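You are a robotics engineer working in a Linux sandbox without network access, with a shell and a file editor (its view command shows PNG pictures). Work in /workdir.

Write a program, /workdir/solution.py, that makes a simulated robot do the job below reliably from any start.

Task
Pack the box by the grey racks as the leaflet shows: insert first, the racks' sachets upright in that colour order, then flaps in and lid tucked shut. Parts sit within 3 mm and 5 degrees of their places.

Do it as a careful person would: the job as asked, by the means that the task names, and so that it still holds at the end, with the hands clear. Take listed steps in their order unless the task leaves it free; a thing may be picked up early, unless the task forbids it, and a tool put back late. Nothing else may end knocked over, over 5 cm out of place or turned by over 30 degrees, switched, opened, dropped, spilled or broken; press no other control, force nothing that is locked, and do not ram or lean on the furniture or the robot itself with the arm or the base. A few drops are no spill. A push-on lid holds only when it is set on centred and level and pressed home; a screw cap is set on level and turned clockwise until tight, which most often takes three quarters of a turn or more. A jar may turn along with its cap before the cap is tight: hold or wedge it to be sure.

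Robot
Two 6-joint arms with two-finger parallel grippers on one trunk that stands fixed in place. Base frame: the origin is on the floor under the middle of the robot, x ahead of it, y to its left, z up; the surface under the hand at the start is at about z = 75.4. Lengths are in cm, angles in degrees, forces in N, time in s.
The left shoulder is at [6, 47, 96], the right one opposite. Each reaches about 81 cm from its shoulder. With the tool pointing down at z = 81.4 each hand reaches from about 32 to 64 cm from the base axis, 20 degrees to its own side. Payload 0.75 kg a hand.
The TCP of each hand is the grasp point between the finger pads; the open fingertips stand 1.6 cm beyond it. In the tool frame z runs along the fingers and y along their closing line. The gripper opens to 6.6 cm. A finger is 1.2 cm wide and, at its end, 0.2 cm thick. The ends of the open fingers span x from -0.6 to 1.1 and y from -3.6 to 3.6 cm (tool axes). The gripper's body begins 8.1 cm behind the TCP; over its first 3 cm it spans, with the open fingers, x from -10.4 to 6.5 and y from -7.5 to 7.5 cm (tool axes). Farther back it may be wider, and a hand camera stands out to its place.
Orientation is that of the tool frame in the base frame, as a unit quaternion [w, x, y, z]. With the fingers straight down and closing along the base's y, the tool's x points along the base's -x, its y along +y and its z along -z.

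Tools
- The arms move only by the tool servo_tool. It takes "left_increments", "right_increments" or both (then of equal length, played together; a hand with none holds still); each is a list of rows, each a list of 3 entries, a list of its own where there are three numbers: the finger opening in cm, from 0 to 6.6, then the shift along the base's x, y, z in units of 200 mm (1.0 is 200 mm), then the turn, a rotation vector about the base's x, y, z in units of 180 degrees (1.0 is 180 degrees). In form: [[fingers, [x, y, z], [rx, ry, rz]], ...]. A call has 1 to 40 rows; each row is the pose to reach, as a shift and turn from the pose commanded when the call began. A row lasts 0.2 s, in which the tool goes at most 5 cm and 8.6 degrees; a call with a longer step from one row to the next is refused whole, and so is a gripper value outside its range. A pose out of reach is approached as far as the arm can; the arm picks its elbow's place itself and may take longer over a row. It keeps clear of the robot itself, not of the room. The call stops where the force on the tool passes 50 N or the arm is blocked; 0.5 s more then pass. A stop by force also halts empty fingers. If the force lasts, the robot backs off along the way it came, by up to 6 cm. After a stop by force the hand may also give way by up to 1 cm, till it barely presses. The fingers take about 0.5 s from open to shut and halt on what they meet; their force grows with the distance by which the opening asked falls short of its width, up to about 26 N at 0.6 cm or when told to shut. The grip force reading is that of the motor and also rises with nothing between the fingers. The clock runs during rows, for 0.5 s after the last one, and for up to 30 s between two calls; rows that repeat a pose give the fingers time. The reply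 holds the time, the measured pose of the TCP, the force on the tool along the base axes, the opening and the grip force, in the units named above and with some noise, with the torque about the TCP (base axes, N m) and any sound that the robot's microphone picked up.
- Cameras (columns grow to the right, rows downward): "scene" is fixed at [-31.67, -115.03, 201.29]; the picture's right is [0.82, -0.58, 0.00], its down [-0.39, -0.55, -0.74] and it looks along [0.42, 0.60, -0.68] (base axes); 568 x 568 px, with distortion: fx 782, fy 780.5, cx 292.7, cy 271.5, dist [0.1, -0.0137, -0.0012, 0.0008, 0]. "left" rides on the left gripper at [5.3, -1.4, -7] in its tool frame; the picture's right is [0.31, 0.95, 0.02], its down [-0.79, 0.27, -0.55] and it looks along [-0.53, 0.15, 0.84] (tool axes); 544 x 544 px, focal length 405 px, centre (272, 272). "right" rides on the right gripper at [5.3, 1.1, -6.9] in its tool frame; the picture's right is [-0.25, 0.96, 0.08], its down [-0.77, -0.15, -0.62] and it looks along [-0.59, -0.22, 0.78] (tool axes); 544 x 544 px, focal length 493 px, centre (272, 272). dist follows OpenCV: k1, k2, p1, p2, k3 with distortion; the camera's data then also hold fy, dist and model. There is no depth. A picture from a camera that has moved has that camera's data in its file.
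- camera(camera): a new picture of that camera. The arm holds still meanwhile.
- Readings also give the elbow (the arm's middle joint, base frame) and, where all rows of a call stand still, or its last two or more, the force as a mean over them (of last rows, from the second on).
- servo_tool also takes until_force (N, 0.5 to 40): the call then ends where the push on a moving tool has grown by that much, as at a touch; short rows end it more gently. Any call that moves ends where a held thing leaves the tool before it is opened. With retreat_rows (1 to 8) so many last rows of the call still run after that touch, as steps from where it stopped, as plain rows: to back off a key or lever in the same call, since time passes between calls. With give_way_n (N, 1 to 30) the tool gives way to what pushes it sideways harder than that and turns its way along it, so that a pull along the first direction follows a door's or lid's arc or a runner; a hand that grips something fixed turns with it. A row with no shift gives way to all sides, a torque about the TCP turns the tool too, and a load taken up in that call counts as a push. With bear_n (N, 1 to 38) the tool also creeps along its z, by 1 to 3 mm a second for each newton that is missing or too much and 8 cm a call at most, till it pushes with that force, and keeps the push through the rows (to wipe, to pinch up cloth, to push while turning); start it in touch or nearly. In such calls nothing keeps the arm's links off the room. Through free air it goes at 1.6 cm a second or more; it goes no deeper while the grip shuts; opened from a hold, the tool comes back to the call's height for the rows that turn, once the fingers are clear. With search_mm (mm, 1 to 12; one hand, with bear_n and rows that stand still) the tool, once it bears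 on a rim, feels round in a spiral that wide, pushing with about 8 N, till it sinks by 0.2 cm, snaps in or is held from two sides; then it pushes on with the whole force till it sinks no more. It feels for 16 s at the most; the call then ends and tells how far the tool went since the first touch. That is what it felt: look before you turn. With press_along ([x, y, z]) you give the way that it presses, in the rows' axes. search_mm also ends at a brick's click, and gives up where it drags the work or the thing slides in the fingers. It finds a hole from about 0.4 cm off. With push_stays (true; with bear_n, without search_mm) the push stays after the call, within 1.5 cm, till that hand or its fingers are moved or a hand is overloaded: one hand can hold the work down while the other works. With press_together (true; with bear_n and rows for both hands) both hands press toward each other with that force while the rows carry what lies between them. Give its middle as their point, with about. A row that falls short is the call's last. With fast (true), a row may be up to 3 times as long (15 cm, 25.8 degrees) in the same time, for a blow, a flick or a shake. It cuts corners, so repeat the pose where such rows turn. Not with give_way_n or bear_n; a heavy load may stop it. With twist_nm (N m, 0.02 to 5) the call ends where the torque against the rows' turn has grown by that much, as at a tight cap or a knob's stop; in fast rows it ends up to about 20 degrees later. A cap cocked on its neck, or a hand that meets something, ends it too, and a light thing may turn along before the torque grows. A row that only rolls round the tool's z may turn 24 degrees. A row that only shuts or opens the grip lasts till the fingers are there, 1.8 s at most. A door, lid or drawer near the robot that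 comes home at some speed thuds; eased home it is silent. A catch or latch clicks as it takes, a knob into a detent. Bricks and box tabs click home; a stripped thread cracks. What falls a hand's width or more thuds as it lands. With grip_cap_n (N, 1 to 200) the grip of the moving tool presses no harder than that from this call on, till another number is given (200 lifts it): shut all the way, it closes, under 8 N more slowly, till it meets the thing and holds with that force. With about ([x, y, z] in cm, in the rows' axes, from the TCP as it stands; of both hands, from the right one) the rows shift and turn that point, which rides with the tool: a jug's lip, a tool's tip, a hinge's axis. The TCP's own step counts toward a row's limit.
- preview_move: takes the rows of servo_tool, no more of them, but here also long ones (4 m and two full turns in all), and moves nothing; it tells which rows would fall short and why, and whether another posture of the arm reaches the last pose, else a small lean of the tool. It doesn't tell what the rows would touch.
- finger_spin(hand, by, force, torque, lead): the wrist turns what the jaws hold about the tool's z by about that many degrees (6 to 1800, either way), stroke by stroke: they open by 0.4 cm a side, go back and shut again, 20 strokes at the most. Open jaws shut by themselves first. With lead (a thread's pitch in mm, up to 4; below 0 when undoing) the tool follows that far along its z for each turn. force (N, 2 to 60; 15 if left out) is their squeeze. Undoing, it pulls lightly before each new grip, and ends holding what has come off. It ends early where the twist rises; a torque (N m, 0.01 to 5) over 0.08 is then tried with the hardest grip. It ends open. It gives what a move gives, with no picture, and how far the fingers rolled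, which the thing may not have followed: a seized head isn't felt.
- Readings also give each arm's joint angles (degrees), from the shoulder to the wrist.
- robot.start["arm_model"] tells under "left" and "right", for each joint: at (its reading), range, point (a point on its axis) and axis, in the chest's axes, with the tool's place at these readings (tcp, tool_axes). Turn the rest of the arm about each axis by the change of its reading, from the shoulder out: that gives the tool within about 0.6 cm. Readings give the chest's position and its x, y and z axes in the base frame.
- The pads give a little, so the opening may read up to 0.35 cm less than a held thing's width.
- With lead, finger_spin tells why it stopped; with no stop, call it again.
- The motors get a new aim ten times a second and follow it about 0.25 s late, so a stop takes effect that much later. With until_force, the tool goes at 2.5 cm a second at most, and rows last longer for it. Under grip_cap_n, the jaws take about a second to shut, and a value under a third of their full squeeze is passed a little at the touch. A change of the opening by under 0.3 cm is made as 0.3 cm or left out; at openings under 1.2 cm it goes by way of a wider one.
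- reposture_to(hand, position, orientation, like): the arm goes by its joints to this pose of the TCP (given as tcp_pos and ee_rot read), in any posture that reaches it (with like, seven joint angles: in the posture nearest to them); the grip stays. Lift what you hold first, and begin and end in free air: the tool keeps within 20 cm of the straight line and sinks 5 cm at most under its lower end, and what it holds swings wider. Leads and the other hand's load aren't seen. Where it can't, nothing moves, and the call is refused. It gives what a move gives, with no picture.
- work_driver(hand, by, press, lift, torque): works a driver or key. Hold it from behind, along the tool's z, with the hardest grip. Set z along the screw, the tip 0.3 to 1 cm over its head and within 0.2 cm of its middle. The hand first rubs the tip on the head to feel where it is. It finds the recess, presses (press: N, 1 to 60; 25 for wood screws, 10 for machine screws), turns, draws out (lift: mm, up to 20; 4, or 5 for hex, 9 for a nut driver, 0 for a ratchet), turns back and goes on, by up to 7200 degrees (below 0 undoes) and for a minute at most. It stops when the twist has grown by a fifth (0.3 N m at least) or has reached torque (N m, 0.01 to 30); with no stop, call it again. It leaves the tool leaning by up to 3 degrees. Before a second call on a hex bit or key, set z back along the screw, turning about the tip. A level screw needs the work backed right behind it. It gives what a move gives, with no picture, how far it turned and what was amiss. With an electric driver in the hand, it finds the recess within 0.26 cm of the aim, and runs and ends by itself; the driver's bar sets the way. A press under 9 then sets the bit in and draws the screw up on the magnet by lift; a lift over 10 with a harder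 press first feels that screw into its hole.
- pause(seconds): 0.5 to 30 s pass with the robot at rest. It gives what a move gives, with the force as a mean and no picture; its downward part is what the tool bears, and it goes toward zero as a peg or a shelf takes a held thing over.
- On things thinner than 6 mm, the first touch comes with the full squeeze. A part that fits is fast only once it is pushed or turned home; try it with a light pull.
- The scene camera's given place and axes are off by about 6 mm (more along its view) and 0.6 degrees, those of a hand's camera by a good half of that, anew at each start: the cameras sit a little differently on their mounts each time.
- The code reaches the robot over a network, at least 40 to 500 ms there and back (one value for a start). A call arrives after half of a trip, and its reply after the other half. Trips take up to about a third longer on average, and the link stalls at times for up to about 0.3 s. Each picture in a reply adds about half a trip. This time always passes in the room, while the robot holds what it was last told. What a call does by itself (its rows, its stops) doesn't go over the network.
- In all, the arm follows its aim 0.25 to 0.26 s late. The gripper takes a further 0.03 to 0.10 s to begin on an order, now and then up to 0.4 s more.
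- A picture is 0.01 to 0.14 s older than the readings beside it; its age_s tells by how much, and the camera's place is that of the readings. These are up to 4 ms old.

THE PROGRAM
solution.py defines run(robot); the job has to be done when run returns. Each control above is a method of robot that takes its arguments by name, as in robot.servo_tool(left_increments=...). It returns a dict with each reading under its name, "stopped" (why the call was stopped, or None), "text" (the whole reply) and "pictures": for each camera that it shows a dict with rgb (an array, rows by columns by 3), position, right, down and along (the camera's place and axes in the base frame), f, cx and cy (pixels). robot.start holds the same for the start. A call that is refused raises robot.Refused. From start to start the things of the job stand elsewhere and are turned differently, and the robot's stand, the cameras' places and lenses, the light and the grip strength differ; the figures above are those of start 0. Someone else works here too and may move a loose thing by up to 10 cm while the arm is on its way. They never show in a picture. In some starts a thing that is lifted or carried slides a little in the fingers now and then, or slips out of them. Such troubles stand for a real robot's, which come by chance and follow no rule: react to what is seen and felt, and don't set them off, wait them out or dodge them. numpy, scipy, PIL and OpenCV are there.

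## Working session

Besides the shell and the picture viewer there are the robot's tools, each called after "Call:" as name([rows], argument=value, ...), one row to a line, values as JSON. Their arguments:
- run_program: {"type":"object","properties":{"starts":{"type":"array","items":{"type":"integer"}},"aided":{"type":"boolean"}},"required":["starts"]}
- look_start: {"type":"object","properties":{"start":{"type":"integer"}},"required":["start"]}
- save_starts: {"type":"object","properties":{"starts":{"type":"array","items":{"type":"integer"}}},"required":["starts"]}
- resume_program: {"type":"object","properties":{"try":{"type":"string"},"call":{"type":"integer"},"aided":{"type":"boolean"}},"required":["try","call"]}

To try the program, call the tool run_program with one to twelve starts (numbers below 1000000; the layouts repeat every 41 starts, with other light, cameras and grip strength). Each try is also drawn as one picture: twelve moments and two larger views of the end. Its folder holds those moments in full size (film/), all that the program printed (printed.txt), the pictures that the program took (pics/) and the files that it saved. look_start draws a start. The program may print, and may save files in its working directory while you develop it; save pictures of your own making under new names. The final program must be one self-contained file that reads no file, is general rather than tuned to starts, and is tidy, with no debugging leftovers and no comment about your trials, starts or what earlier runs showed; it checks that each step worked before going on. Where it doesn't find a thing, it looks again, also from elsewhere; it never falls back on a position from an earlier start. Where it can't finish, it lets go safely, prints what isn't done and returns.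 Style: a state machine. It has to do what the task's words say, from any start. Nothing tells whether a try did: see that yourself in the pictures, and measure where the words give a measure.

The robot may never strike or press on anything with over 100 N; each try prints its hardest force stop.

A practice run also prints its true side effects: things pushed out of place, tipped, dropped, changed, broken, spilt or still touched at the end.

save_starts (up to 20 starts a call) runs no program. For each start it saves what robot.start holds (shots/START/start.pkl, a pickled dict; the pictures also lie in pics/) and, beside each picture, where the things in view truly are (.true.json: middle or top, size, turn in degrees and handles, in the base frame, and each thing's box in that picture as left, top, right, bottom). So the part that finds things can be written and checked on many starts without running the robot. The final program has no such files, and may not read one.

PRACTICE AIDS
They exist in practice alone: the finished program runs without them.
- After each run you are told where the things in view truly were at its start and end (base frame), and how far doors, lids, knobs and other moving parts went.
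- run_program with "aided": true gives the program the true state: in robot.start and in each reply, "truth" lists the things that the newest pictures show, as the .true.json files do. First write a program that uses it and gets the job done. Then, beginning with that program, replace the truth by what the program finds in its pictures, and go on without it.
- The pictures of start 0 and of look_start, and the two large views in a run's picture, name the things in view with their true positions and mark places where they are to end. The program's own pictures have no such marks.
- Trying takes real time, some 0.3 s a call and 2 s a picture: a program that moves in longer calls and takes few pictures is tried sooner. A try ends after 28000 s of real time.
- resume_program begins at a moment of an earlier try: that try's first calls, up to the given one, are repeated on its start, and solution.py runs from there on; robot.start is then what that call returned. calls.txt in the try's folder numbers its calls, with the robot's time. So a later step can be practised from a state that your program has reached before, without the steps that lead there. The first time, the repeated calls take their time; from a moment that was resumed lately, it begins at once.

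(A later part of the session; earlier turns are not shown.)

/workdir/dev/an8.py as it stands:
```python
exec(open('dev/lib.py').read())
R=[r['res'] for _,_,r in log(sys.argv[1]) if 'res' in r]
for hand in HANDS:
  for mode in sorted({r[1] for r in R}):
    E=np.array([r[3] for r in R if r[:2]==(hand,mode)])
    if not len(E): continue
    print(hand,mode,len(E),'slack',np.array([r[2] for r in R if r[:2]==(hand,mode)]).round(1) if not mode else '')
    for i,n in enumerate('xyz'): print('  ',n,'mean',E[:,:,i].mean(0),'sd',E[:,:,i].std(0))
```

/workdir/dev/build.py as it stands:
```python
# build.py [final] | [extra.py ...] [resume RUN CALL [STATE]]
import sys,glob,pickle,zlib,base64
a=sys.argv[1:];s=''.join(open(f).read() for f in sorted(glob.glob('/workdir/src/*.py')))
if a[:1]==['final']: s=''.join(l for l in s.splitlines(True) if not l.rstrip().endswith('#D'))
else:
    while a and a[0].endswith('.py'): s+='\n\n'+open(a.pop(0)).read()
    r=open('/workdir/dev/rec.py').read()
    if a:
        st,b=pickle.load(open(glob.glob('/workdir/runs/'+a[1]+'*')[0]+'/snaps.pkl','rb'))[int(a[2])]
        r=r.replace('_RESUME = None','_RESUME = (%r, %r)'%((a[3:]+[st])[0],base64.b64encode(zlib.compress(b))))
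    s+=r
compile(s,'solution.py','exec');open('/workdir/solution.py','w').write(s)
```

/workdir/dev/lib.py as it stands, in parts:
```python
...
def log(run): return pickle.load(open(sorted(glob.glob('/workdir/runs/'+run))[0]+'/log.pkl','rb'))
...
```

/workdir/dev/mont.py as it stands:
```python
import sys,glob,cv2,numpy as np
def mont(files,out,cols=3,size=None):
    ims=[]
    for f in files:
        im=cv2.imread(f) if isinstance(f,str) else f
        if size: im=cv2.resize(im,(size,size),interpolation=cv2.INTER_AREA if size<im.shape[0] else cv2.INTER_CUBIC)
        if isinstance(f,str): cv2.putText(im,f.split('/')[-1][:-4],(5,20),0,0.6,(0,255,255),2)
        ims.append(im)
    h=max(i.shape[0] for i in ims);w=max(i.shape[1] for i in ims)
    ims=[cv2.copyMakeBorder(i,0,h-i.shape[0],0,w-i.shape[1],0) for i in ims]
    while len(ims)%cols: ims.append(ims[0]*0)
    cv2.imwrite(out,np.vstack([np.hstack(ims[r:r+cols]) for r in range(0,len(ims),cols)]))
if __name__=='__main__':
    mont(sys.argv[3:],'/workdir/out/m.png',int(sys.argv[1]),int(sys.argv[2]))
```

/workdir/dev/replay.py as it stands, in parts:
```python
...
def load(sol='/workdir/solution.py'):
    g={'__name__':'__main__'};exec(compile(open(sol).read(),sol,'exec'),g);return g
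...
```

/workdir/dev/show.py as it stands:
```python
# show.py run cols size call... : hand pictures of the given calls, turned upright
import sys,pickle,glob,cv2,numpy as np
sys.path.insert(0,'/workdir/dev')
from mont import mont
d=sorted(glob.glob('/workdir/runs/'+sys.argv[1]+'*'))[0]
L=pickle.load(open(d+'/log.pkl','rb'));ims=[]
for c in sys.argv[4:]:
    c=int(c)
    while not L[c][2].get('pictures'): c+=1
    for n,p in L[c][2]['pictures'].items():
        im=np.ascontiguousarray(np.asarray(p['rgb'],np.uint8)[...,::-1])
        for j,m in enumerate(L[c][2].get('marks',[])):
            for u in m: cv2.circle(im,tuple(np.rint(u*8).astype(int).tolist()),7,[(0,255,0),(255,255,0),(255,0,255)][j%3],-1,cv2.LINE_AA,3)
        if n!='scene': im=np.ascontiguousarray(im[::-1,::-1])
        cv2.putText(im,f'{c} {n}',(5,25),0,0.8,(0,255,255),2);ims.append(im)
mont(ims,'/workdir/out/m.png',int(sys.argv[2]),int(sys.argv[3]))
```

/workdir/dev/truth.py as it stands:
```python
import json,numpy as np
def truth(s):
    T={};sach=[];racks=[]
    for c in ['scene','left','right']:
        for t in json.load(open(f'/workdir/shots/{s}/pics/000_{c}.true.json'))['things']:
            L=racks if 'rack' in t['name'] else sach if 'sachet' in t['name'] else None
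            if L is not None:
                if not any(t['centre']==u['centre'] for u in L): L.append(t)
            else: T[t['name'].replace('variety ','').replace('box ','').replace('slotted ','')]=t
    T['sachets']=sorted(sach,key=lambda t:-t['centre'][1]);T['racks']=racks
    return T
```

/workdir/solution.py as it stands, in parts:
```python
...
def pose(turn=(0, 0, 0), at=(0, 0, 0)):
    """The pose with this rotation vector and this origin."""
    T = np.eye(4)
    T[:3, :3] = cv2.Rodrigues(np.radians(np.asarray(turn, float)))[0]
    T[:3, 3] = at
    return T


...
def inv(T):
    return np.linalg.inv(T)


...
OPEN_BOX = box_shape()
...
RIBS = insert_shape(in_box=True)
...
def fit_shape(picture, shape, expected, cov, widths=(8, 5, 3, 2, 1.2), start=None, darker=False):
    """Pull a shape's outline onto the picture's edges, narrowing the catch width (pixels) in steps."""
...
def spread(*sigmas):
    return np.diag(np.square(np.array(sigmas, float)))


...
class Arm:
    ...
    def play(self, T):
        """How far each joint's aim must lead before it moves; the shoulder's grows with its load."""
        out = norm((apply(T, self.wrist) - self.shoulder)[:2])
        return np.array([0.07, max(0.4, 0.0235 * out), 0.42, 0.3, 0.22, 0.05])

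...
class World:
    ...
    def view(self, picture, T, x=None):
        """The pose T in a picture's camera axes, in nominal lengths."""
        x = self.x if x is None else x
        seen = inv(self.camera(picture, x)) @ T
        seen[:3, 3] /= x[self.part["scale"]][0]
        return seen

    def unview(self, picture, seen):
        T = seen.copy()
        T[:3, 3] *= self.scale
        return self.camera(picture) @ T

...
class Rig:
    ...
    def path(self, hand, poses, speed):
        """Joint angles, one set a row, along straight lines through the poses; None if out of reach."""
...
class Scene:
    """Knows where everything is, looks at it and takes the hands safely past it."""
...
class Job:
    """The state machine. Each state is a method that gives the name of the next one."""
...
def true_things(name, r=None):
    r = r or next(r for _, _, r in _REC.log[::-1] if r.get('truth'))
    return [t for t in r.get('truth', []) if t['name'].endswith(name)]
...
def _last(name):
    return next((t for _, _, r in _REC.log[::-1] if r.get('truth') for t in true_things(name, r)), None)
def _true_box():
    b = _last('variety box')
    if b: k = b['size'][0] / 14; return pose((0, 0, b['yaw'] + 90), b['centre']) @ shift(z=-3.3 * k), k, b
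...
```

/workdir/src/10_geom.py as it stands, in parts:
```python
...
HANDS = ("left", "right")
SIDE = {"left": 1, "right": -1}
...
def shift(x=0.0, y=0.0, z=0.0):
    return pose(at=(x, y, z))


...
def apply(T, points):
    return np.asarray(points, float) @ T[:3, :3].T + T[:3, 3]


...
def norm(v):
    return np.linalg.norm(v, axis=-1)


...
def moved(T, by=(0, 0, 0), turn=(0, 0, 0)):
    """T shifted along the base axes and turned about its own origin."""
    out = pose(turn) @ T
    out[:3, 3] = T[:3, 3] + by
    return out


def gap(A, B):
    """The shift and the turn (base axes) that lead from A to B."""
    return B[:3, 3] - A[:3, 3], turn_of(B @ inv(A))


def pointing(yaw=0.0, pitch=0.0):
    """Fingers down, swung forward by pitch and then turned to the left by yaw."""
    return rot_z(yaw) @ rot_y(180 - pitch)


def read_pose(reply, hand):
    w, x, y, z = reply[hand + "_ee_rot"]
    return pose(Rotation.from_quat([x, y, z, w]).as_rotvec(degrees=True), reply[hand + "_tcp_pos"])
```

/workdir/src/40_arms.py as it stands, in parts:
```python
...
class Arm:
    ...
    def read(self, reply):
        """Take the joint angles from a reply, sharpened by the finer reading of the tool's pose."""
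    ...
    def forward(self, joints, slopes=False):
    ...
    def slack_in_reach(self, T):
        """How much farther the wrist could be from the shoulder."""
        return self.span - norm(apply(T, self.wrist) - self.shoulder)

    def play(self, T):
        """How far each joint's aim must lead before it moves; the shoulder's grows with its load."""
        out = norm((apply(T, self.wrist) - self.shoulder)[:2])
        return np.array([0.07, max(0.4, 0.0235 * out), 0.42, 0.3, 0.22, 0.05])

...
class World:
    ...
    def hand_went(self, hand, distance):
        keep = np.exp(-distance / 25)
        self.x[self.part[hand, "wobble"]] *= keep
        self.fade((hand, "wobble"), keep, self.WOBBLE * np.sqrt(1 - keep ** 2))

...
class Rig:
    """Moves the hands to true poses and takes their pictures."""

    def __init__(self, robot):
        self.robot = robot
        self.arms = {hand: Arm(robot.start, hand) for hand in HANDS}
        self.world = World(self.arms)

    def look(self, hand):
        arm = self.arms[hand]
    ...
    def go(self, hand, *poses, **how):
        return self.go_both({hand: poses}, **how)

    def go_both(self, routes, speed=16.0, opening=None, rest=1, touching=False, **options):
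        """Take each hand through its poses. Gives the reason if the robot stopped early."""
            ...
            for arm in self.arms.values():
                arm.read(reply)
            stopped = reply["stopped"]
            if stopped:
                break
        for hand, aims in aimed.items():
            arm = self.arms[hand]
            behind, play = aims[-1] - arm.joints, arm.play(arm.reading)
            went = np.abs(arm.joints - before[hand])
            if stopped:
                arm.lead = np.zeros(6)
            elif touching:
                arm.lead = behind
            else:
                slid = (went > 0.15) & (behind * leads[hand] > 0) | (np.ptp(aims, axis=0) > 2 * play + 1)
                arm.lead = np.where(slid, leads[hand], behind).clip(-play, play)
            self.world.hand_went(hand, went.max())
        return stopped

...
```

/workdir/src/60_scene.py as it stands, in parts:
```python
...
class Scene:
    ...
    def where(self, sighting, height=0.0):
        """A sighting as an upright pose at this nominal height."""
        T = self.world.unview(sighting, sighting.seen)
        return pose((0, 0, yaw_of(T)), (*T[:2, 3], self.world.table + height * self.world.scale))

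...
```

```bash
cd /workdir && grep "TRACE above" runs/038_start0/notes.txt | sed 's/TRACE//; s/  */ /g; s/\[ /[/g' | cut -c1-90; python3 - <<'E'
import os;os.chdir('/workdir');exec(open('dev/lib.py').read())
L=log('038_start0');print([(i,k['camera'][0]) for i,(n,k,r) in enumerate(L) if n=='camera' and 90<i<380])
E
```

```text
[100 157s] above ctl [0.14 0.19 3.16 0.35] true [-0. 0.36 6.52 -6.87] prev [0 0] [35.1, 1.
[129 197s] above ctl [0.11 -0.17 3.38 -0.21] true [0.43 -0.56 6.22 17.92] prev [-0.15 -6.2
[160 240s] above ctl [0.16 0.27 3.18 0.6 ] true [0.38 0.42 6.52 4.76] prev [0.14 4.84] [35
[191 286s] above ctl [0.03 -0.17 3.28 0.14] true [0.05 -0.41 6.12 6.78] prev [-0.09 -4.32]
[217 320s] above ctl [-0.13 0.01 3.1 0.18] true [-0.22 -0.05 6.42 -4.27] prev [-0.01 0.7 ]
[241 351s] above ctl [-0.03 -0.26 3.07 -0.08] true [-0.07 -0.26 6.32 -7.62] prev [-0.14 -7
[269 391s] above ctl [-0.04 0.1 3.35 -0.21] true [-0.03 0.11 6.62 5.54] prev [0.04 -1.3 ] 
[301 435s] above ctl [-0.17 0.01 3.18 -0.11] true [-0.18 -0.22 6.32 -4.81] prev [-0.07 -6.
[332 478s] above ctl [-0.19 0.23 3.13 0.21] true [-0.05 0.37 6.52 -3.04] prev [-0.11 -5.71
[362 516s] above ctl [0.18 0.25 3.3 0.5 ] true [0.29 0.45 6.62 2.84] prev [-0.02 -2.38] [3
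[(96, 'r'), (98, 'l'), (100, 'l'), (108, 'r'), (111, 'r'), (113, 'r'), (123, 'l'), (125, 'l'), (127, 'r'), (129, 'r'), (140, 'l'), (143, 'l'), (145, 'l'), (155, 'r'), (158, 'l'), (160, 'l'), (169, 'r'), (172, 'r'), (174, 'r'), (187, 'l'), (189, 'r'), (191, 'r'), (200, 'l'), (202, 'r'), (204, 'r'), (214, 'l'), (215, 'r'), (217, 'r'), (223, 'l'), (225, 'r'), (227, 'r'), (237, 'l'), (239, 'r'), (241, 'r'), (249, 'l'), (252, 'l'), (254, 'l'), (265, 'r'), (267, 'l'), (269, 'l'), (280, 'r'), (283, 'r'), (285, 'r'), (295, 'l'), (299, 'r'), (301, 'r'), (312, 'l'), (315, 'l'), (317, 'l'), (327, 'r'), (330, 'l'), (332, 'l'), (343, 'r'), (345, 'l'), (347, 'l'), (357, 'r'), (360, 'l'), (362, 'l'), (373, 'r'), (376, 'l')]
```

```bash
cd /workdir && python3 - <<'E'
import os;os.chdir('/workdir');exec(open('dev/lib.py').read())
L=log('038_start0');ims=[]
for c in (98,267,330,127,189,299):
    p=list(L[c][2]['pictures'].values())[0];im=np.asarray(p['rgb'],np.uint8)[::-1,::-1,::-1]
    im=np.ascontiguousarray(im[144:,72:472]);cv2.putText(im,str(c),(5,25),0,.8,(0,255,255),2);ims.append(im)
mont(ims,'out/m.png',3,440)
E
```

```text
(no output)
```

View /workdir/out/m.png

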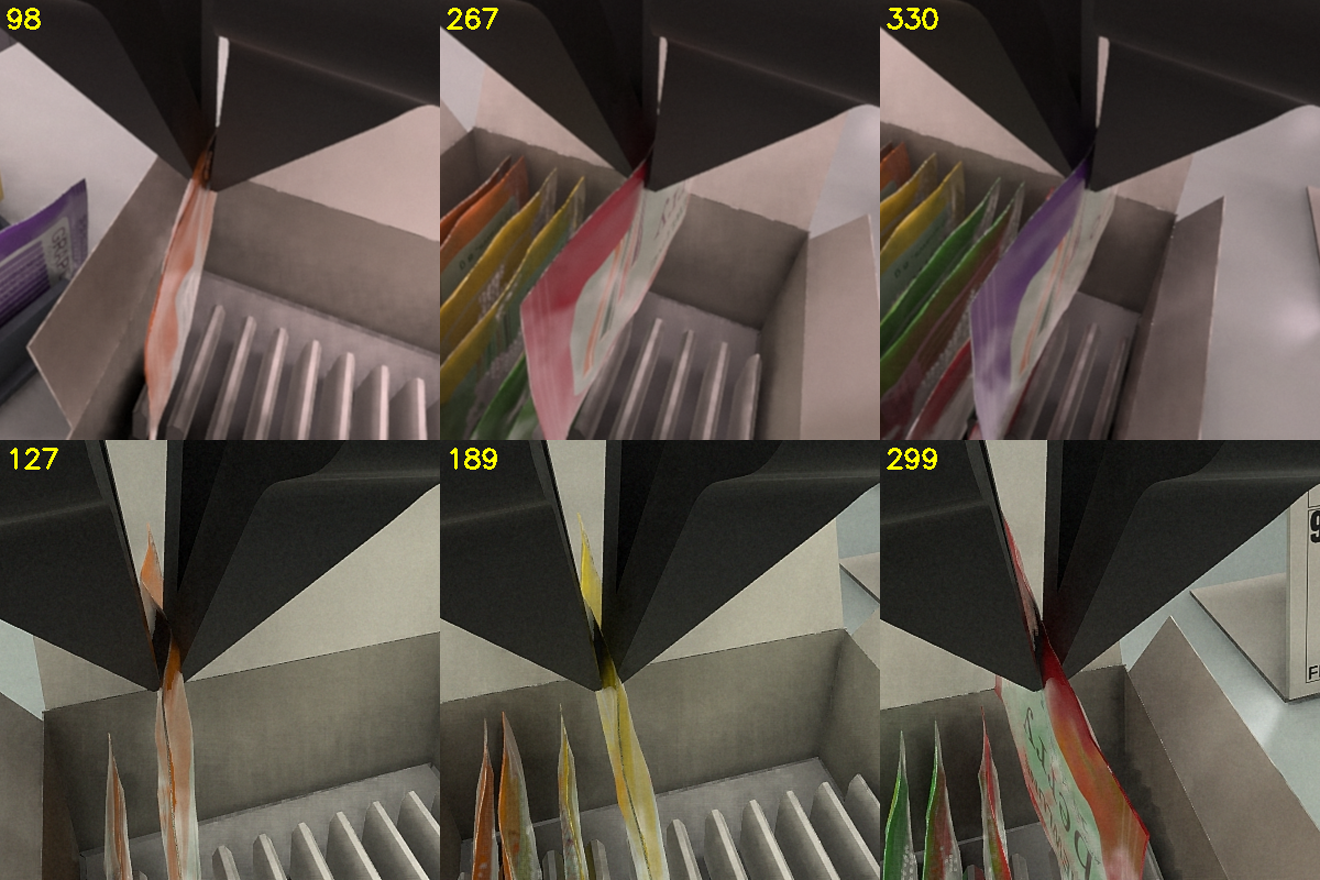

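```bash
cd /workdir && grep "real" runs/038*/notes.txt; grep "seated" runs/038_start0/notes.txt; python3 dev/show.py 038_start0 2 640 343 312 376 382
```

```text
runs/038_start0/notes.txt:[427 644s] real 1116.22 cpu 25.75
runs/038_start10/notes.txt:[21 38s] real 36.07 cpu 6.22
runs/038_start25/notes.txt:[440 698s] real 1514.60 cpu 24.27
runs/038_start5/notes.txt:[75 126s] real 121.76 cpu 16.06
[108 165s]   seated 0.78 [-0.22 -0.33  0.    0.   -0.   -0.  ]
[140 209s]   seated 0.19 [ 0.3   0.08  0.   -0.   -0.   -0.  ]
[169 250s]   seated 0.68 [ 0.08 -0.17  0.    0.   -0.    0.  ]
[200 296s]   seated 0.81 [ 0.    0.08  0.   -0.    0.    0.  ]
[223 327s]   seated 0.76 [ 0.   -0.33  0.   -0.    0.    0.  ]
[249 360s]   seated 0.70 [0.08 0.25 0.   0.   0.   0.  ]
[280 403s]   seated 0.81 [ 0.38 -0.5   0.   -0.    0.   -0.  ]
[312 446s]   seated 0.81 [-0.   -0.33 -0.    0.    0.   -0.  ]
[343 489s]   seated 0.01 [ 0.16  0.17  0.   -0.   -0.    0.  ]
[373 527s]   seated 0.03 [-0.06  0.42  0.   -0.    0.   -0.  ]
```

View /workdir/out/m.png

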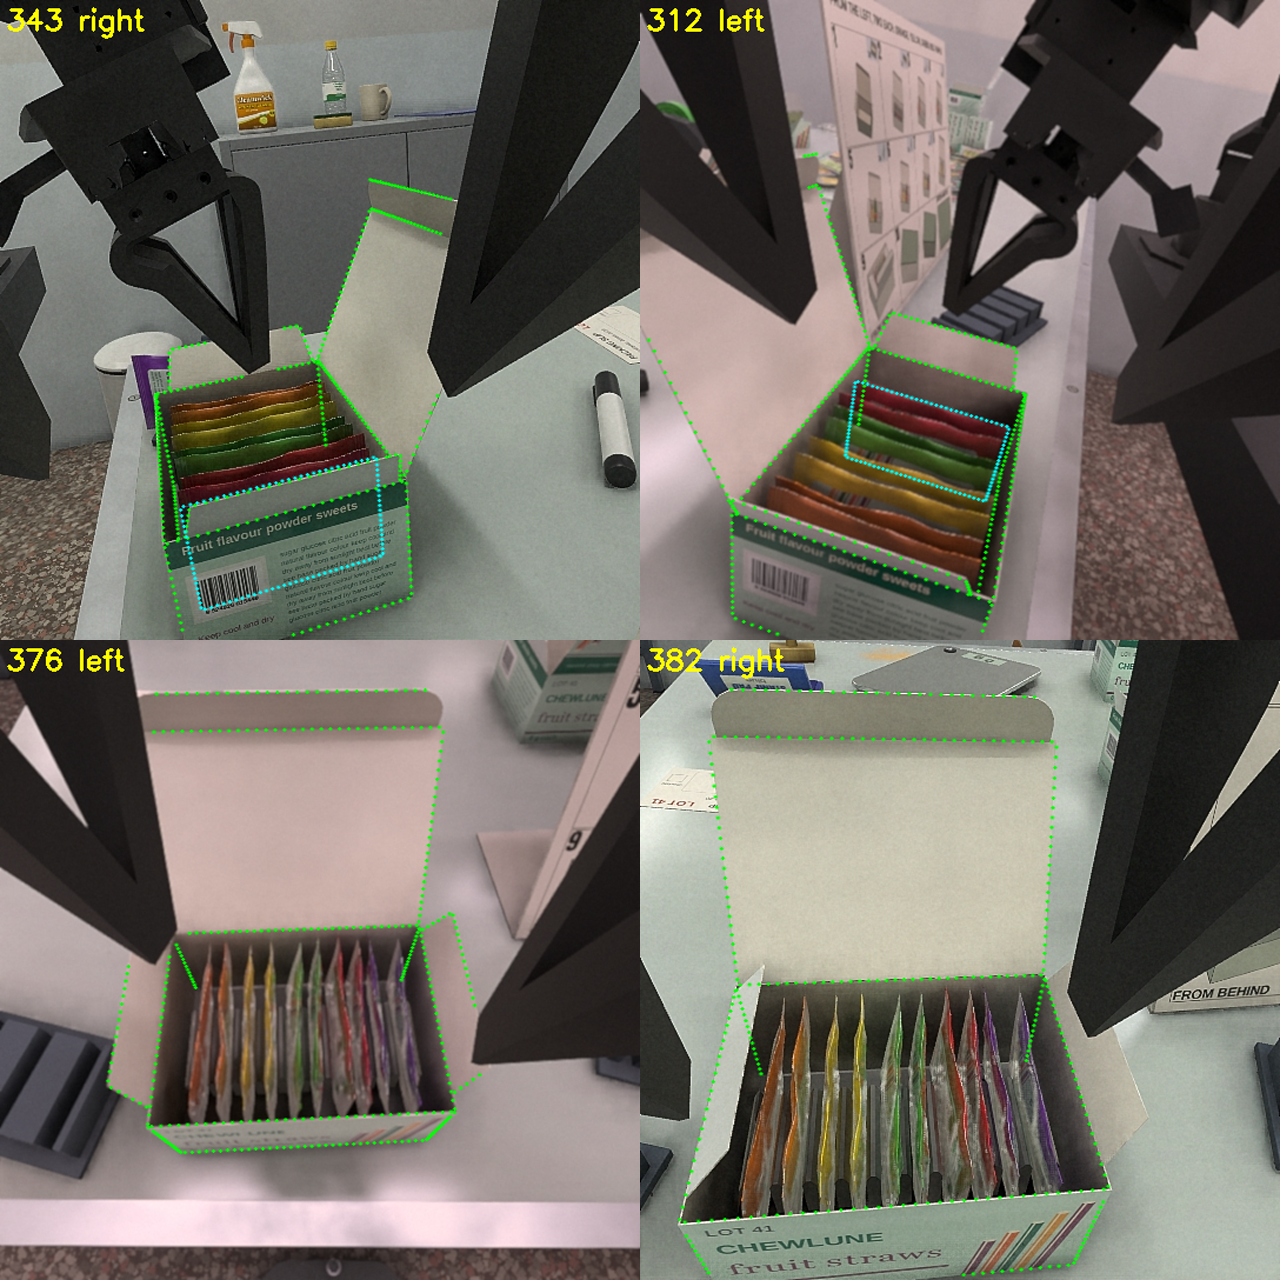

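```bash
cd /workdir && python3 - <<'E'
import os;os.chdir('/workdir');exec(open('dev/lib.py').read())
L=log('038_start0')
for t in L[376][2]['truth']:
    if t['name'].endswith('sachet'): print({k:v for k,v in t.items() if k in('centre','tilt','size','yaw')})
print([t for t in L[376][2]['truth'] if t['name'].endswith('sachet')][0])
for t in L[0][2]['truth']:
    if t['name'].endswith('sachet'): print(t.get('tilt'),t['size'],end=' ')
E
```

```text
{'centre': [35.8, 6.8, 78.7]}
{'centre': [35.8, 5.5, 78.7]}
{'centre': [35.7, 4.2, 78.7]}
{'centre': [35.6, 3.0, 78.7]}
{'centre': [35.5, 1.6, 78.7]}
{'centre': [35.6, 0.4, 78.7]}
{'centre': [35.8, -0.9, 78.7]}
{'centre': [35.5, -2.0, 78.7]}
{'centre': [35.2, -4.6, 78.7]}
{'centre': [35.7, -3.2, 78.7]}
{'name': 'orange sachet', 'centre': [35.8, 6.8, 78.7], 'corners': [[31.2, 7.3, 75.8], [31.2, 6.5, 81.7], [40.4, 6.1, 81.6], [40.4, 7.1, 75.7]], 'top_z': 81.7}Traceback (most recent call last):
  File "<stdin>", line 7, in <module>
KeyError: 'size'
```

```bash
cd /workdir && python3 - <<'E'
s=open('src/40_arms.py').read()
s=s.replace("max(0.4, 0.0235 * out), 0.42, 0.3, 0.22, 0.05])","max(0.4, 0.0235 * out), 0.35, 0.15, 0.15, 0.05])")
s=s.replace("""            went = np.abs(arm.joints - before[hand])
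""","""            went = arm.joints - before[hand]
""")
s=s.replace("""                slid = (went > 0.15) & (behind * leads[hand] > 0) | (np.ptp(aims, axis=0) > 2 * play + 1)
                arm.lead = np.where(slid, leads[hand], behind).clip(-play, play)
            self.world.hand_went(hand, went.max())""","""                far, slid = np.ptp(aims, axis=0) > 2 * play + 1, np.abs(went) > 0.12
                arm.lead = np.select([far, slid], [leads[hand], np.sign(went) * play], behind).clip(-play, play)
            self.world.hand_went(hand, np.abs(went).max())""")
open('src/40_arms.py','w').write(s)
E
cat > dev/p_stair.py <<'E'
def run(robot):
    rig = Rig(robot); rng = np.random.default_rng(1)
    rig.go_both({hand: [shift(27, SIDE[hand] * 21, 106) @ pointing(0, -8)] for hand in HANDS}, opening=1)
    for hand in HANDS:
        arm = rig.arms[hand]
        def plain(goal, speed):
            by, turn = gap(rig.world.hand(hand), goal); n = int(np.ceil(norm(by) / (.2 * speed)))
            r = robot.servo_tool(**{hand + '_increments': [[1, (by / 20 * i / n).tolist(), (turn / 180 * i / n).tolist()] for i in range(1, n + 1)]}); arm.read(r)
        def wrist(goal):
            by, turn = gap(rig.world.hand(hand), goal); J = arm.forward(arm.joints, True)[1] * [1, 0, 0, .3, 1, 1]
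            d = np.linalg.lstsq(J[[0, 1, 5]], np.r_[by[:2], turn[2]], rcond=None)[0] * [1, 0, 0, .3, 1, 1]
            rig.go(hand, rig.world.hand(hand, arm.joints + d), speed=5, rest=0)
        for trial in range(12):
            y = SIDE[hand] * rng.uniform(-7, 3); T = shift(30 + rng.uniform(-1, 1), y, 82) @ pointing(rng.uniform(-15, 15), 20)
            for mode in (0, 1, 2):
                rig.go(hand, moved(T, (rng.uniform(-2, 2), rng.uniform(-2, 2), 11)), moved(T, (0, 0, 10)), moved(T, (0, 0, 7)))
                out = []
                for h in (4, 2, 0):
                    G = moved(T, (0, 0, h)); rig.go(hand, G, speed=4, rest=0)
                    out.append(np.concatenate(gap(G, rig.world.hand(hand))))
                G = moved(G, (0, out[-1][1] + rng.choice([-1, 1]) * rng.uniform(.12, .3), 0))
                for i in range(3):
                    if abs(gap(G, rig.world.hand(hand))[0][1]) > .08: [lambda: rig.go(hand, G, speed=5, rest=0), lambda: plain(G, 5), lambda: wrist(G)][mode]()
                    out.append(np.concatenate(gap(G, rig.world.hand(hand))))
                G = moved(rig.world.hand(hand), (0, 0, .8)); rig.go(hand, G, speed=3, rest=0); out.append(np.concatenate(gap(G, rig.world.hand(hand))))
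                robot.log[-1][2]['res'] = hand, mode, arm.slack_in_reach(T), np.array(out)
        rig.go(hand, moved(T, (0, 0, 20)), shift(27, SIDE[hand] * 21, 106) @ pointing(0, -8))
E
python3 dev/build.py dev/p_stair.py
```

```text
(no output)
```

Call:
run_program(starts=[0], aided=true)

```text
start 0: the program ran to its end; ended at 572 s after 535 calls; force stops 5, the hardest at 50 N; side effects: none; picture: runs/041_start0/film.png
truly, at the start (base frame, cm): variety box middle [42.1, -5.0, 78.7], turned -96.0 degrees; slotted insert middle [48.4, 19.1, 76.7], turned 73.0 degrees; orange sachet middle [34.6, 16.8, 79.1]; orange sachet middle [32.5, -28.4, 79.1]; lemon sachet middle [35.6, 19.8, 79.1]; lemon sachet middle [31.4, -31.3, 79.1]; apple sachet middle [34.8, -22.6, 79.1]; apple sachet middle [33.7, -25.5, 79.1]; berry sachet middle [37.6, 25.7, 79.1]; berry sachet middle [35.9, -19.7, 79.1]; grape sachet middle [33.6, 13.9, 79.1]; grape sachet middle [37.5, 22.4, 79.1]; variety box left dust flap middle [43.1, 2.5, 83.1], turned to 118.0 degrees (shut 0.0, open 150.0); variety box right dust flap middle [41.5, -12.6, 83.1], turned to 118.0 degrees (shut 0.0, open 150.0); variety box tuck flap middle [51.3, -6.0, 92.4], turned to 62.0 degrees (shut 10.0, open 80.0); variety box lid middle [49.4, -5.8, 86.8], turned to 115.0 degrees (shut 0.0, open 115.0)
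truly, at the end (base frame, cm): variety box middle [42.1, -5.0, 78.7], turned -96.0 degrees; slotted insert middle [48.4, 19.1, 76.7], turned 73.0 degrees; orange sachet middle [34.6, 16.8, 79.1]; orange sachet middle [32.5, -28.4, 79.1]; lemon sachet middle [35.6, 19.8, 79.1]; lemon sachet middle [31.4, -31.3, 79.1]; apple sachet middle [34.8, -22.6, 79.1]; apple sachet middle [33.7, -25.5, 79.1]; berry sachet middle [37.6, 25.7, 79.1]; berry sachet middle [35.9, -19.7, 79.1]; grape sachet middle [33.6, 13.9, 79.1]; grape sachet middle [37.5, 22.4, 79.1]; variety box left dust flap middle [43.1, 2.5, 83.1], turned to 118.0 degrees (shut 0.0, open 150.0); variety box right dust flap middle [41.5, -12.6, 83.1], turned to 118.0 degrees (shut 0.0, open 150.0); variety box lid middle [49.4, -5.8, 86.8], turned to 115.0 degrees (shut 0.0, open 115.0); variety box tuck flap middle [51.3, -6.0, 92.4], turned to 62.0 degrees (shut 10.0, open 80.0)
truly, parts that move: variety box left dust flap turns from 0 (shut) to 150 (open) degrees: 118 at the start, 118 to 118 on the way, 118 at the end; variety box right dust flap turns from 0 (shut) to 150 (open) degrees: 118 at the start, 118 to 118 on the way, 118 at the end; variety box tuck flap turns from 10 (shut) to 80 (open) degrees: 62 at the start, 62 to 62 on the way, 62 at the end; variety box lid turns from 0 (shut) to 115 (open) degrees: 115 at the start, 115 to 115 on the way, 115 at the end
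```

```bash
cd /workdir && python3 dev/an8.py 041_start0 | sed 's/  */ /g'
```

```text
left 0 12 slack [ 9.4 7.8 4.9 12.5 4.6 12.1 6.8 7.5 14. 10.8 9.4 5.2]
 x mean [-0.04 -0.06 -0.04 0.01 0.04 0.03 -0.02] sd [0.04 0.05 0.06 0.05 0.07 0.05 0.07]
 y mean [ 0.05 0.02 0.08 -0.07 -0.04 -0.01 -0.06] sd [0.11 0.06 0.08 0.12 0.14 0.11 0.11]
 z mean [ 0.12 0.09 -0.08 -0.08 0.04 0.03 -0.1 ] sd [0.2 0.25 0.1 0.09 0.16 0.13 0.15]
left 1 12 slack 
 x mean [-0.02 -0.01 -0.07 -0.08 -0.04 -0.04 0.14] sd [0.09 0.08 0.1 0.08 0.1 0.12 0.06]
 y mean [ 0.1 0.05 0.06 0.12 0.05 0.04 -0.38] sd [0.12 0.04 0.07 0.12 0.06 0.08 0.13]
 z mean [ 0.09 0.03 -0.04 -0.35 -0.25 -0.23 0.48] sd [0.2 0.11 0.06 0.09 0.16 0.16 0.34]
left 2 12 slack 
 x mean [-0.03 -0.06 -0.04 -0.01 -0. -0.01 0.07] sd [0.09 0.1 0.08 0.06 0.05 0.04 0.09]
 y mean [ 0.06 0.06 0.02 0.1 0.05 0.03 -0.26] sd [0.12 0.1 0.12 0.07 0.07 0.07 0.16]
 z mean [ 0.11 0.04 -0.02 -0.21 -0.22 -0.24 0.07] sd [0.24 0.2 0.16 0.16 0.17 0.19 0.19]
right 0 12 slack [ 9.6 5.4 9.7 9.9 4.8 5.4 8.7 4.4 4.5 4.8 10. 8.1]
 x mean [ 0.16 0.17 0.17 0.21 0.24 0.23 -0.11] sd [1.1 1.09 1.09 1.1 1.11 1.09 0.13]
 y mean [-15.05 -15.05 -15.05 0.22 0.31 0.31 -0.1 ] sd [4.41 4.41 4.41 0.41 0.51 0.49 0.11]
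 z mean [ 4.69 6.69 8.69 7.76 7.16 7.11 -0.68] sd [10.2 10.2 10.2 9.49 9.43 9.44 0.2 ]
right 1 12 slack 
 x mean [ 0.36 0.37 0.37 0.45 0.4 0.34 -0.13] sd [1.39 1.4 1.4 1.42 1.37 1.35 0.14]
 y mean [-14.72 -14.72 -14.72 0.16 0.18 0.17 -0.1 ] sd [4.19 4.19 4.19 0.25 0.25 0.24 0.11]
 z mean [ 3.16 5.16 7.16 6.9 6.76 6.72 -0.77] sd [9.49 9.49 9.49 9.47 9.54 9.56 0.1 ]
right 2 12 slack 
 x mean [ 0.25 0.25 0.25 0.14 0.17 0.13 -0.03] sd [1.28 1.28 1.29 0.99 0.97 0.87 0.06]
 y mean [-14.52 -14.52 -14.52 -0.02 -0.04 -0.06 -0.01] sd [4.1 4.1 4.1 0.35 0.43 0.5 0.02]
 z mean [ 2.77 4.77 6.77 6.82 6.82 6.83 -0.63] sd [9.57 9.57 9.57 9.62 9.61 9.61 0.23]
```

```bash
cd /workdir && head -12 runs/041_start0/notes.txt | cut -c1-420; python3 - <<'E'
import os;os.chdir('/workdir');exec(open('dev/lib.py').read())
L=log('041_start0');i0=next(i for i,(n,k,r) in enumerate(L) if r.get('stopped'))
for i in range(i0-3,i0+3):
    n,k,r=L[i];print(i,{a:len(b) for a,b in k.items()},r['left_tcp_pos'],r['right_tcp_pos'],r['left_joint angles'],r['right_joint angles'])
E
```

```text
[257 326s] TEXT left hand out of reach, approached as far as the arm can: row 8 (row 8: the arm is stretched; short by 1.3 cm and 0.0 degrees)
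[258 327s] TEXT right hand out of reach, approached as far as the arm can: row 3 (row 3: the arm would meet the other arm; short by 1.0 cm and 1.0 degrees)
[259 328s] TEXT right hand out of reach, approached as far as the arm can: row 1 (row 1: the arm would meet the other arm; short by 0.8 cm and 1.0 degrees)
[260 329s] TEXT right hand out of reach, approached as far as the arm can: row 2 (row 2: the arm would meet the other arm; short by 0.8 cm and 1.0 degrees)
[261 330s] TEXT right hand out of reach, approached as far as the arm can: row 1 (row 1: the arm would meet the other arm; short by 0.5 cm and 1.0 degrees)
[262 331s] TEXT right hand out of reach, approached as far as the arm can: row 4 (row 4: the arm would meet the other arm; short by 0.8 cm and 1.0 degrees)
[263 332s] TEXT right hand out of reach, approached as far as the arm can: row 1 (row 1: the arm would meet the other arm; short by 1.1 cm and 1.0 degrees)
[264 333s] TEXT right hand out of reach, approached as far as the arm can: row 1 (row 1: the arm would meet the other arm; short by 1.0 cm and 1.0 degrees)
[266 335s] TEXT right hand out of reach, approached as far as the arm can: row 2 (row 2: the arm would meet the other arm; short by 2.8 cm and 2.0 degrees)
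[267 336s] TEXT right hand out of reach, approached as far as the arm can: row 1 (row 1: the arm would meet the other arm; short by 0.5 cm and 1.0 degrees)
[268 336s] TEXT right hand out of reach, approached as far as the arm can: row 1 (row 1: the arm would meet the other arm; short by 0.7 cm and 1.0 degrees)
[269 338s] TEXT right hand out of reach, approached as far as the arm can: row 2 (row 2: the arm would meet the other arm; short by 0.8 cm and 0.0 degrees)
355 {'right_increments': 18} [33.14, -4.58, 99.28] [31.59, -14.22, 99.78] [68.7, 56.2, 0.0, 13.7, -19.8, 104.7, 59.9] [57.4, 2.5, 0.0, 101.0, -12.7, 62.4, 59.5]
356 {'right_increments': 18} [33.14, -4.58, 99.28] [31.59, -14.22, 99.78] [68.7, 56.2, 0.0, 13.7, -19.8, 104.7, 59.9] [57.4, 2.5, 0.0, 101.0, -12.7, 62.4, 59.5]
357 {'right_increments': 3} [32.85, -4.79, 99.24] [31.28, -14.48, 99.87] [68.9, 56.2, 0.0, 13.6, -19.2, 104.6, 60.3] [57.6, 2.2, 0.0, 101.0, -12.7, 63.5, 59.6]
358 {'right_increments': 11} [32.95, -4.73, 99.32] [31.4, -14.48, 99.83] [68.8, 55.1, 0.0, 15.6, -19.2, 103.6, 60.7] [57.6, 2.5, 0.0, 100.8, -13.0, 63.7, 59.7]
359 {'right_increments': 33} [34.55, -3.49, 98.72] [32.98, -13.66, 99.34] [66.9, 55.1, 0.0, 16.8, -19.5, 103.9, 59.0] [57.4, 5.4, 0.0, 98.4, -15.5, 62.9, 64.0]
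360 {'right_increments': 33} [34.56, -3.48, 98.72] [32.99, -13.65, 99.34] [66.9, 55.1, 0.0, 16.8, -19.5, 103.9, 59.0] [57.4, 5.4, 0.0, 98.4, -15.6, 62.9, 64.0]
```

```bash
cd /workdir && cat > dev/an9.py <<'E'
exec(open('dev/lib.py').read())
def lean(t,n):
    c=np.array(t['corners']);c=c[np.argsort(c[:,2])];lo,hi=c[:2].mean(0),c[2:].mean(0)
    return '%5.1f b%5.2f'%(np.degrees(np.arctan2((hi-lo)@n,(hi-lo)[2])),(t['centre']-(lo+hi)/2)@n)
for run in sys.argv[1:]:
  L=log(run)
  for i,(n,k,r) in enumerate(L):
    if k.get('grip_cap_n'):
        h='left' if 'left_increments' in k else 'right'
        if r[h+'_gripper_width']>1 or i<70: continue
        s=''
        for j in (i-1,i,i+1,i+2,i+3,i+4):
            T=read_pose(L[j][2],h);ts=[t for t in L[j][2]['truth'] if t['name'].endswith('sachet')]
            t=min(ts,key=lambda t:norm(apply(T,[.3,0,1.6])-[0,0,1.8]-t['centre']));c=np.array(t['corners']);u=np.linalg.svd((c-c.mean(0))[:,:2])[2][0];u*=np.sign(u[0])
            s+=lean(t,np.array([-u[1],u[0],0]))+' |'
        print(h[0],s,r[h+'_gripper_width'],r[h+'_grip_force'])
E
python3 dev/an9.py 038_start0 038_start25
```

```text
l   4.5 b-0.05 | -0.6 b 0.03 | -5.5 b 0.02 | -5.0 b 0.01 | -4.8 b 0.01 | -5.7 b 0.02 | 0.21 9.4
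r  -1.1 b-0.06 | -5.4 b-0.11 |  0.7 b-0.01 |  1.1 b-0.01 |  1.7 b 0.03 |  1.1 b 0.00 | 0.21 7.8
l   7.5 b 0.02 |  4.9 b 0.13 |  4.7 b 0.09 |  4.7 b 0.11 |  4.8 b 0.07 |  4.8 b 0.10 | 0.21 9.4
r  -4.4 b-0.05 |  5.7 b 0.06 |  6.9 b 0.09 |  6.7 b 0.01 |  7.2 b 0.02 |  7.3 b 0.03 | 0.18 9.6
r  -0.9 b-0.02 | -4.1 b 0.09 | -4.5 b 0.04 | -4.5 b 0.02 | -4.3 b 0.03 | -3.8 b 0.00 | 0.21 10.2
r   1.1 b-0.04 | -4.1 b 0.08 | -6.7 b 0.09 | -6.3 b 0.06 | -5.5 b 0.03 | -6.6 b 0.02 | 0.21 10.1
l  -6.0 b 0.03 |  1.5 b 0.02 |  5.5 b-0.09 |  4.3 b-0.11 | -0.1 b-0.10 |  4.2 b-0.10 | 0.18 16.1
r   1.1 b-0.06 | -6.1 b-0.02 | -4.7 b-0.01 | -4.7 b 0.02 | -4.8 b 0.05 | -4.8 b 0.05 | 0.13 26.4
l   4.6 b-0.01 | -0.3 b-0.01 | -0.7 b-0.04 | -0.8 b-0.07 | -4.8 b-0.08 | -1.8 b-0.05 | 0.21 9.2
l   4.5 b 0.00 |  5.5 b 0.10 |  1.3 b 0.10 |  1.7 b 0.10 |  0.0 b 0.05 |  0.8 b 0.07 | 0.21 10.1
l  -5.6 b-0.04 | -0.3 b-0.00 | -0.8 b-0.08 | -0.9 b-0.07 | -4.2 b-0.10 | -3.5 b-0.08 | 0.19 16.4
r  10.3 b-0.05 | -6.7 b-0.05 |  3.9 b 0.07 |  3.9 b 0.07 |  5.4 b 0.12 |  4.4 b 0.08 | 0.23 12.2
l  -5.1 b 0.00 | -4.4 b-0.04 |  0.0 b-0.10 |  0.1 b-0.10 | -0.7 b-0.07 | -0.7 b-0.08 | 0.19 10.9
r   1.0 b-0.00 | -2.5 b 0.00 |  3.8 b 0.13 |  4.3 b 0.10 |  3.9 b 0.10 |  3.8 b 0.08 | 0.23 10.8
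l   6.2 b 0.01 |  7.3 b 0.11 | -0.7 b 0.10 | -0.7 b 0.15 |  0.0 b 0.10 |  0.0 b 0.10 | 0.19 11.1
l   7.6 b 0.02 | -6.1 b-0.01 | -8.3 b-0.09 | -8.3 b-0.09 | -8.4 b 0.02 | -8.9 b-0.05 | 0.08 22.4
r   5.2 b 0.00 | -3.0 b 0.10 | -5.1 b 0.05 | -5.7 b 0.08 | -4.4 b 0.13 | -4.3 b 0.12 | 0.19 11.3
r  -5.2 b 0.00 | -4.3 b-0.10 |  2.1 b-0.12 |  0.7 b-0.08 |  2.8 b-0.10 |  2.1 b-0.08 | 0.19 12.8
l   5.1 b 0.05 |  3.0 b 0.05 |  1.4 b-0.01 |  4.7 b 0.04 |  3.9 b 0.00 | -0.0 b-0.00 | 0.23 8.7
r  -5.2 b 0.00 | -5.0 b-0.05 | -0.7 b-0.12 |  0.0 b-0.10 |  0.6 b-0.07 |  0.0 b-0.10 | 0.19 10.9
```

```bash
cd /workdir && cat > dev/an10.py <<'E'
import sys;sys.path.insert(0,'dev');from replay import *
np.set_printoptions(precision=2,suppress=True,linewidth=200)
for run in ('038_start0','038_start25'):
    g=load('runs/038_start0/solution.py');D=[];g['D']=D
    exec('''
_ss=Job.sight_slot;_lk=Scene.look
def lk(s,h):
    global PIC;PIC=_lk(s,h);return PIC
def ss(self,sachet):
    _ss(self,sachet);w=self.world;sc=self.scene
    b=fit_shape(PIC,OPEN_BOX,w.view(PIC,sc.box),spread(.1,.2,.05,.2,.2,.3),(5,3,2,1.2))
    f=fit_shape(PIC,RIBS,b.pose@shift(z=.1),spread(.15,.15,.02,.1,.1,.6),(4,3,2,1.2))
    B,k,_=_true_box();D.append((sachet.slot,sachet.hand[0],f.change[[0,1,5]],f.support,f.count,b.count,apply(inv(B),_last('insert')['centre'])[:2],sc.insert_in_box[:2,3]))
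Job.sight_slot=ss;Scene.look=lk
''',g)
    play(g,run);print(D[0][-1])
    for a,b in zip(D[::2],D[1::2]): print(*a[:3],'%.2f'%a[3],*a[4:6],'|',b[2],'%.2f'%b[3],*b[4:7])
E
python3 dev/an10.py | sed 's/  */ /g'
```

```text
[ 0.05 -0.12]
0 l [ 0.02 -0.04 -0.28] 0.81 286 53 | [ 0.03 -0.04 0.12] 0.81 307 32 [-0.1 -0.1]
1 r [ 0.12 -0.06 0.68] 0.88 156 119 | [ 0.1 -0.06 0.76] 0.83 220 61 [0. 0.]
2 l [ 0.2 -0.08 -0.43] 0.81 253 89 | [ 0.16 -0.11 -0.14] 0.81 275 43 [ 0. -0.1]
3 r [ 0.16 -0.14 -0.17] 0.86 141 107 | [ 0.18 -0.16 0.04] 0.84 215 45 [ 0. -0.1]
4 r [ 0.14 -0.14 0.06] 0.86 103 90 | [ 0.09 -0.13 0.16] 0.83 185 37 [ 0. -0.1]
5 r [ 0.13 -0.16 0.13] 0.82 70 88 | [ 0.09 -0.13 0.21] 0.77 142 43 [ 0. -0.1]
6 l [ 0.24 -0.14 0.04] 0.79 147 126 | [ 0.23 -0.16 0.15] 0.77 177 66 [ 0. -0.1]
7 r [-0.01 -0.11 -0.07] 0.86 15 80 | [ 0.11 -0.14 0.27] 0.75 56 44 [ 0. -0.1]
8 l [ 0.23 -0.14 0.35] 0.81 74 113 | [ 0.23 -0.14 -0.1 ] 0.85 100 65 [ 0. -0.1]
9 l [-0.01 -0.15 0.07] 0.78 46 90 | [ 0.07 -0.15 0.53] 0.87 52 59 [ 0. -0.1]
[-0.09 -0.1 ]
0 l [-0.07 -0.09 -0.05] 0.88 64 29 | [-0.12 -0.1 -0.2 ] 0.80 158 11 [-0.1 -0.1]
1 r [-0.09 -0.02 0.23] 0.84 267 127 | [-0.12 -0.02 0.21] 0.77 286 80 [-0.2 -0. ]
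2 l [ 0.24 -0.09 -0.13] 0.83 52 66 | [-0.09 -0.09 -0.31] 0.82 169 12 [-0.1 -0.1]
3 r [-0.11 -0.13 0.1 ] 0.82 251 128 | [-0.09 -0.13 -0.19] 0.81 278 62 [-0.1 -0.1]
4 l [-0.03 -0.13 -0.18] 0.87 56 84 | [-0.08 -0.11 -0.39] 0.83 157 16 [-0.2 -0.1]
5 l [-0.06 0.06 0.11] 0.47 61 87 | [-0.06 0.06 0.03] 0.52 153 20 [-0.2 0.1]
6 r [-0.01 0.07 -0.18] 0.54 80 99 | [-0.09 0.06 -0.03] 0.53 126 53 [-0.2 0.1]
7 r [-0. 0.05 -0.04] 0.77 38 87 | [-0.08 0.09 -0.07] 0.68 75 52 [-0.2 0.1]
8 l [ 0.03 -0.13 -0.06] 0.82 33 59 | [-0. 0.07 0.3 ] 0.74 64 32 [-0.1 -0.1]
9 r [0. 0. 0.] 0.00 0 38 | [0. 0. 0.] 0.00 0 49 [-0.1 -0.1]
```

```bash
cd /workdir && cat > dev/an11.py <<'E'
import sys;sys.path.insert(0,'dev');from replay import *
np.set_printoptions(precision=2,suppress=True,linewidth=200)
for run in ('038_start0','038_start25'):
    g=load('runs/038_start0/solution.py');D=[];g['D']=D
    exec('''
_ss=search_sachet;_run0=Job.run
def jr(s,*a):
    global JOB;JOB=s;_run0(s,*a)
Job.run=jr
def search_sachet(p,hue,T,spans,depth=3.2):
    r=_ss(p,hue,T,spans,depth)
    if depth>5:
        T2,q=_ss(p,hue,r[0],(.3,0,.6,8,3,0),depth);w=JOB.world;W=w.unview(p,T2)
        t=min(true_things('sachet'),key=lambda t:norm(t['centre']-W[:3,3]+[0,0,3]));B,k,_=_true_box();c=apply(inv(B),t['corners']);c=c[np.argsort(c[:,2])];lo,hi=c[:2].mean(0),c[2:].mean(0)
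        M=inv(JOB.scene.box)@W;M0=inv(JOB.scene.box)@w.unview(p,r[0])
        D.append((JOB.sachet.hand[0],'q %.2f %.2f'%(r[1],q),'lean %.1f true %.1f'%(np.degrees(M[1,2]),np.degrees(np.arctan2(*(hi-lo)[1:]))),'top err',M[:3,3]-hi,'old',M0[:3,3]-hi,'bottom err',apply(M,[0,0,-5.9*w.scale])-lo,'h %.2f'%(norm(hi-lo)/w.scale)))
    return r
''',g)
    play(g,run)
    for a in D: print(*a)
E
python3 dev/an11.py | sed 's/  */ /g; s/\[ /[/g'
```

```text
l q 0.50 0.63 lean -7.0 true -5.4 top err [-0.21 0.1 1.19] old [-0.12 0.15 1.16] bottom err [0.1 0.38 0.02] h 4.71
r q 0.42 0.56 lean 6.6 true 0.5 top err [-0.62 0.21 -0.33] old [-0.59 0.22 0.13] bottom err [-0.15 -0.42 -0.78] h 5.39
r q 0.39 0.54 lean 9.0 true -14.1 top err [-5.06 0.78 0.85] old [-5.07 0.79 1.52] bottom err [4.69 -1.23 -0.69] h 10.66
l q 0.76 0.76 lean 0.0 true 4.8 top err [0.08 -0.26 1.13] old [0.08 -0.26 1.13] bottom err [0.19 0.14 -0.04] h 4.75
r q 0.47 0.75 lean 8.2 true 7.3 top err [-0.09 -0.14 -0.09] old [-0.09 -0.14 0.51] bottom err [-0.02 -0.23 -0.05] h 5.93
r q 0.71 0.72 lean 2.1 true -4.3 top err [0.21 0.32 -0.1 ] old [0.21 0.32 -0.02] bottom err [0.11 -0.35 -0.02] h 5.99
r q 0.67 0.69 lean 2.1 true -6.6 top err [0.15 0.34 1.15] old [0.15 0.34 1.15] bottom err [0.12 -0.43 -0.02] h 4.76
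l q 0.79 0.79 lean 0.1 true 4.2 top err [0.31 -0.18 1.78] old [0.31 -0.18 1.78] bottom err [0.08 0.12 0.01] h 4.14
r q 0.62 0.63 lean 2.3 true -4.8 top err [0.11 0.47 1.27] old [0.12 0.47 1.35] bottom err [0.03 -0.17 0.1 ] h 4.75
l q 0.45 0.63 lean -5.0 true -1.8 top err [0.17 -0.13 0.4 ] old [0.02 -0.14 0.48] bottom err [0.01 0.29 -2.5 ] h 2.99
l q 0.48 0.63 lean -6.2 true 0.8 top err [0.04 -0.13 0.54] old [0.04 -0.14 0.62] bottom err [-0.02 0.56 -1.85] h 3.49
l q 0.70 0.82 lean -2.9 true -3.5 top err [-0.03 -0.03 1.68] old [-0.03 -0.03 1.76] bottom err [-0.11 0.01 0.03] h 4.21
r q 0.59 0.81 lean 7.2 true 4.4 top err [0.01 0.32 -0.13] old [0.02 0.31 0.38] bottom err [0.05 0.05 -0.05] h 5.96
l q 0.80 0.80 lean -0.0 true -0.7 top err [0.17 0.17 -0.06] old [0.17 0.17 -0.06] bottom err [0.05 0.12 -1.78] h 4.14
r q 0.63 0.82 lean 3.9 true 3.8 top err [0.07 0.15 0.5 ] old [0.08 0.16 0.66] bottom err [-0.02 0.11 -0. ] h 5.38
l q 0.49 0.67 lean -6.9 true -0.0 top err [-0.03 0.08 -0.21] old [-0.03 0.08 -0.13] bottom err [-0.06 0.77 -1.24] h 4.81
l q 0.36 0.57 lean -10.1 true -8.9 top err [-0.04 0.19 -0.15] old [-0.15 0.2 0.36] bottom err [0.09 0.3 -0.07] h 5.95
l q 0.43 0.56 lean -9.8 true -8.4 top err [-0.14 0.17 -0.24] old [-0.07 0.16 -0.18] bottom err [0.23 0.31 -0.22] h 5.91
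r q 0.73 0.73 lean 0.4 true -4.4 top err [0.26 0.49 1.3 ] old [0.34 0.49 1.3 ] bottom err [0.09 0.1 0.14] h 4.72
r q 0.67 0.70 lean 2.6 true -7.9 top err [0.18 0.45 0.1 ] old [0.18 0.45 0.1 ] bottom err [0.26 -0.22 -2.76] h 3.00
r q 0.43 0.71 lean 7.1 true 2.1 top err [-0.07 0.09 0.45] old [-0.1 0.08 0.96] bottom err [0.01 -0.48 -1.17] h 4.19
l q 0.36 0.48 lean -7.5 true 0.0 top err [0. 0.01 0.43] old [0. 0.01 0.43] bottom err [0.04 0.77 -1.2 ] h 4.19
r q 0.47 0.63 lean 4.9 true 0.0 top err [-0.04 -0.05 -0.1 ] old [-0.05 -0.05 -0.02] bottom err [0.06 -0.55 -1.24] h 4.70
```

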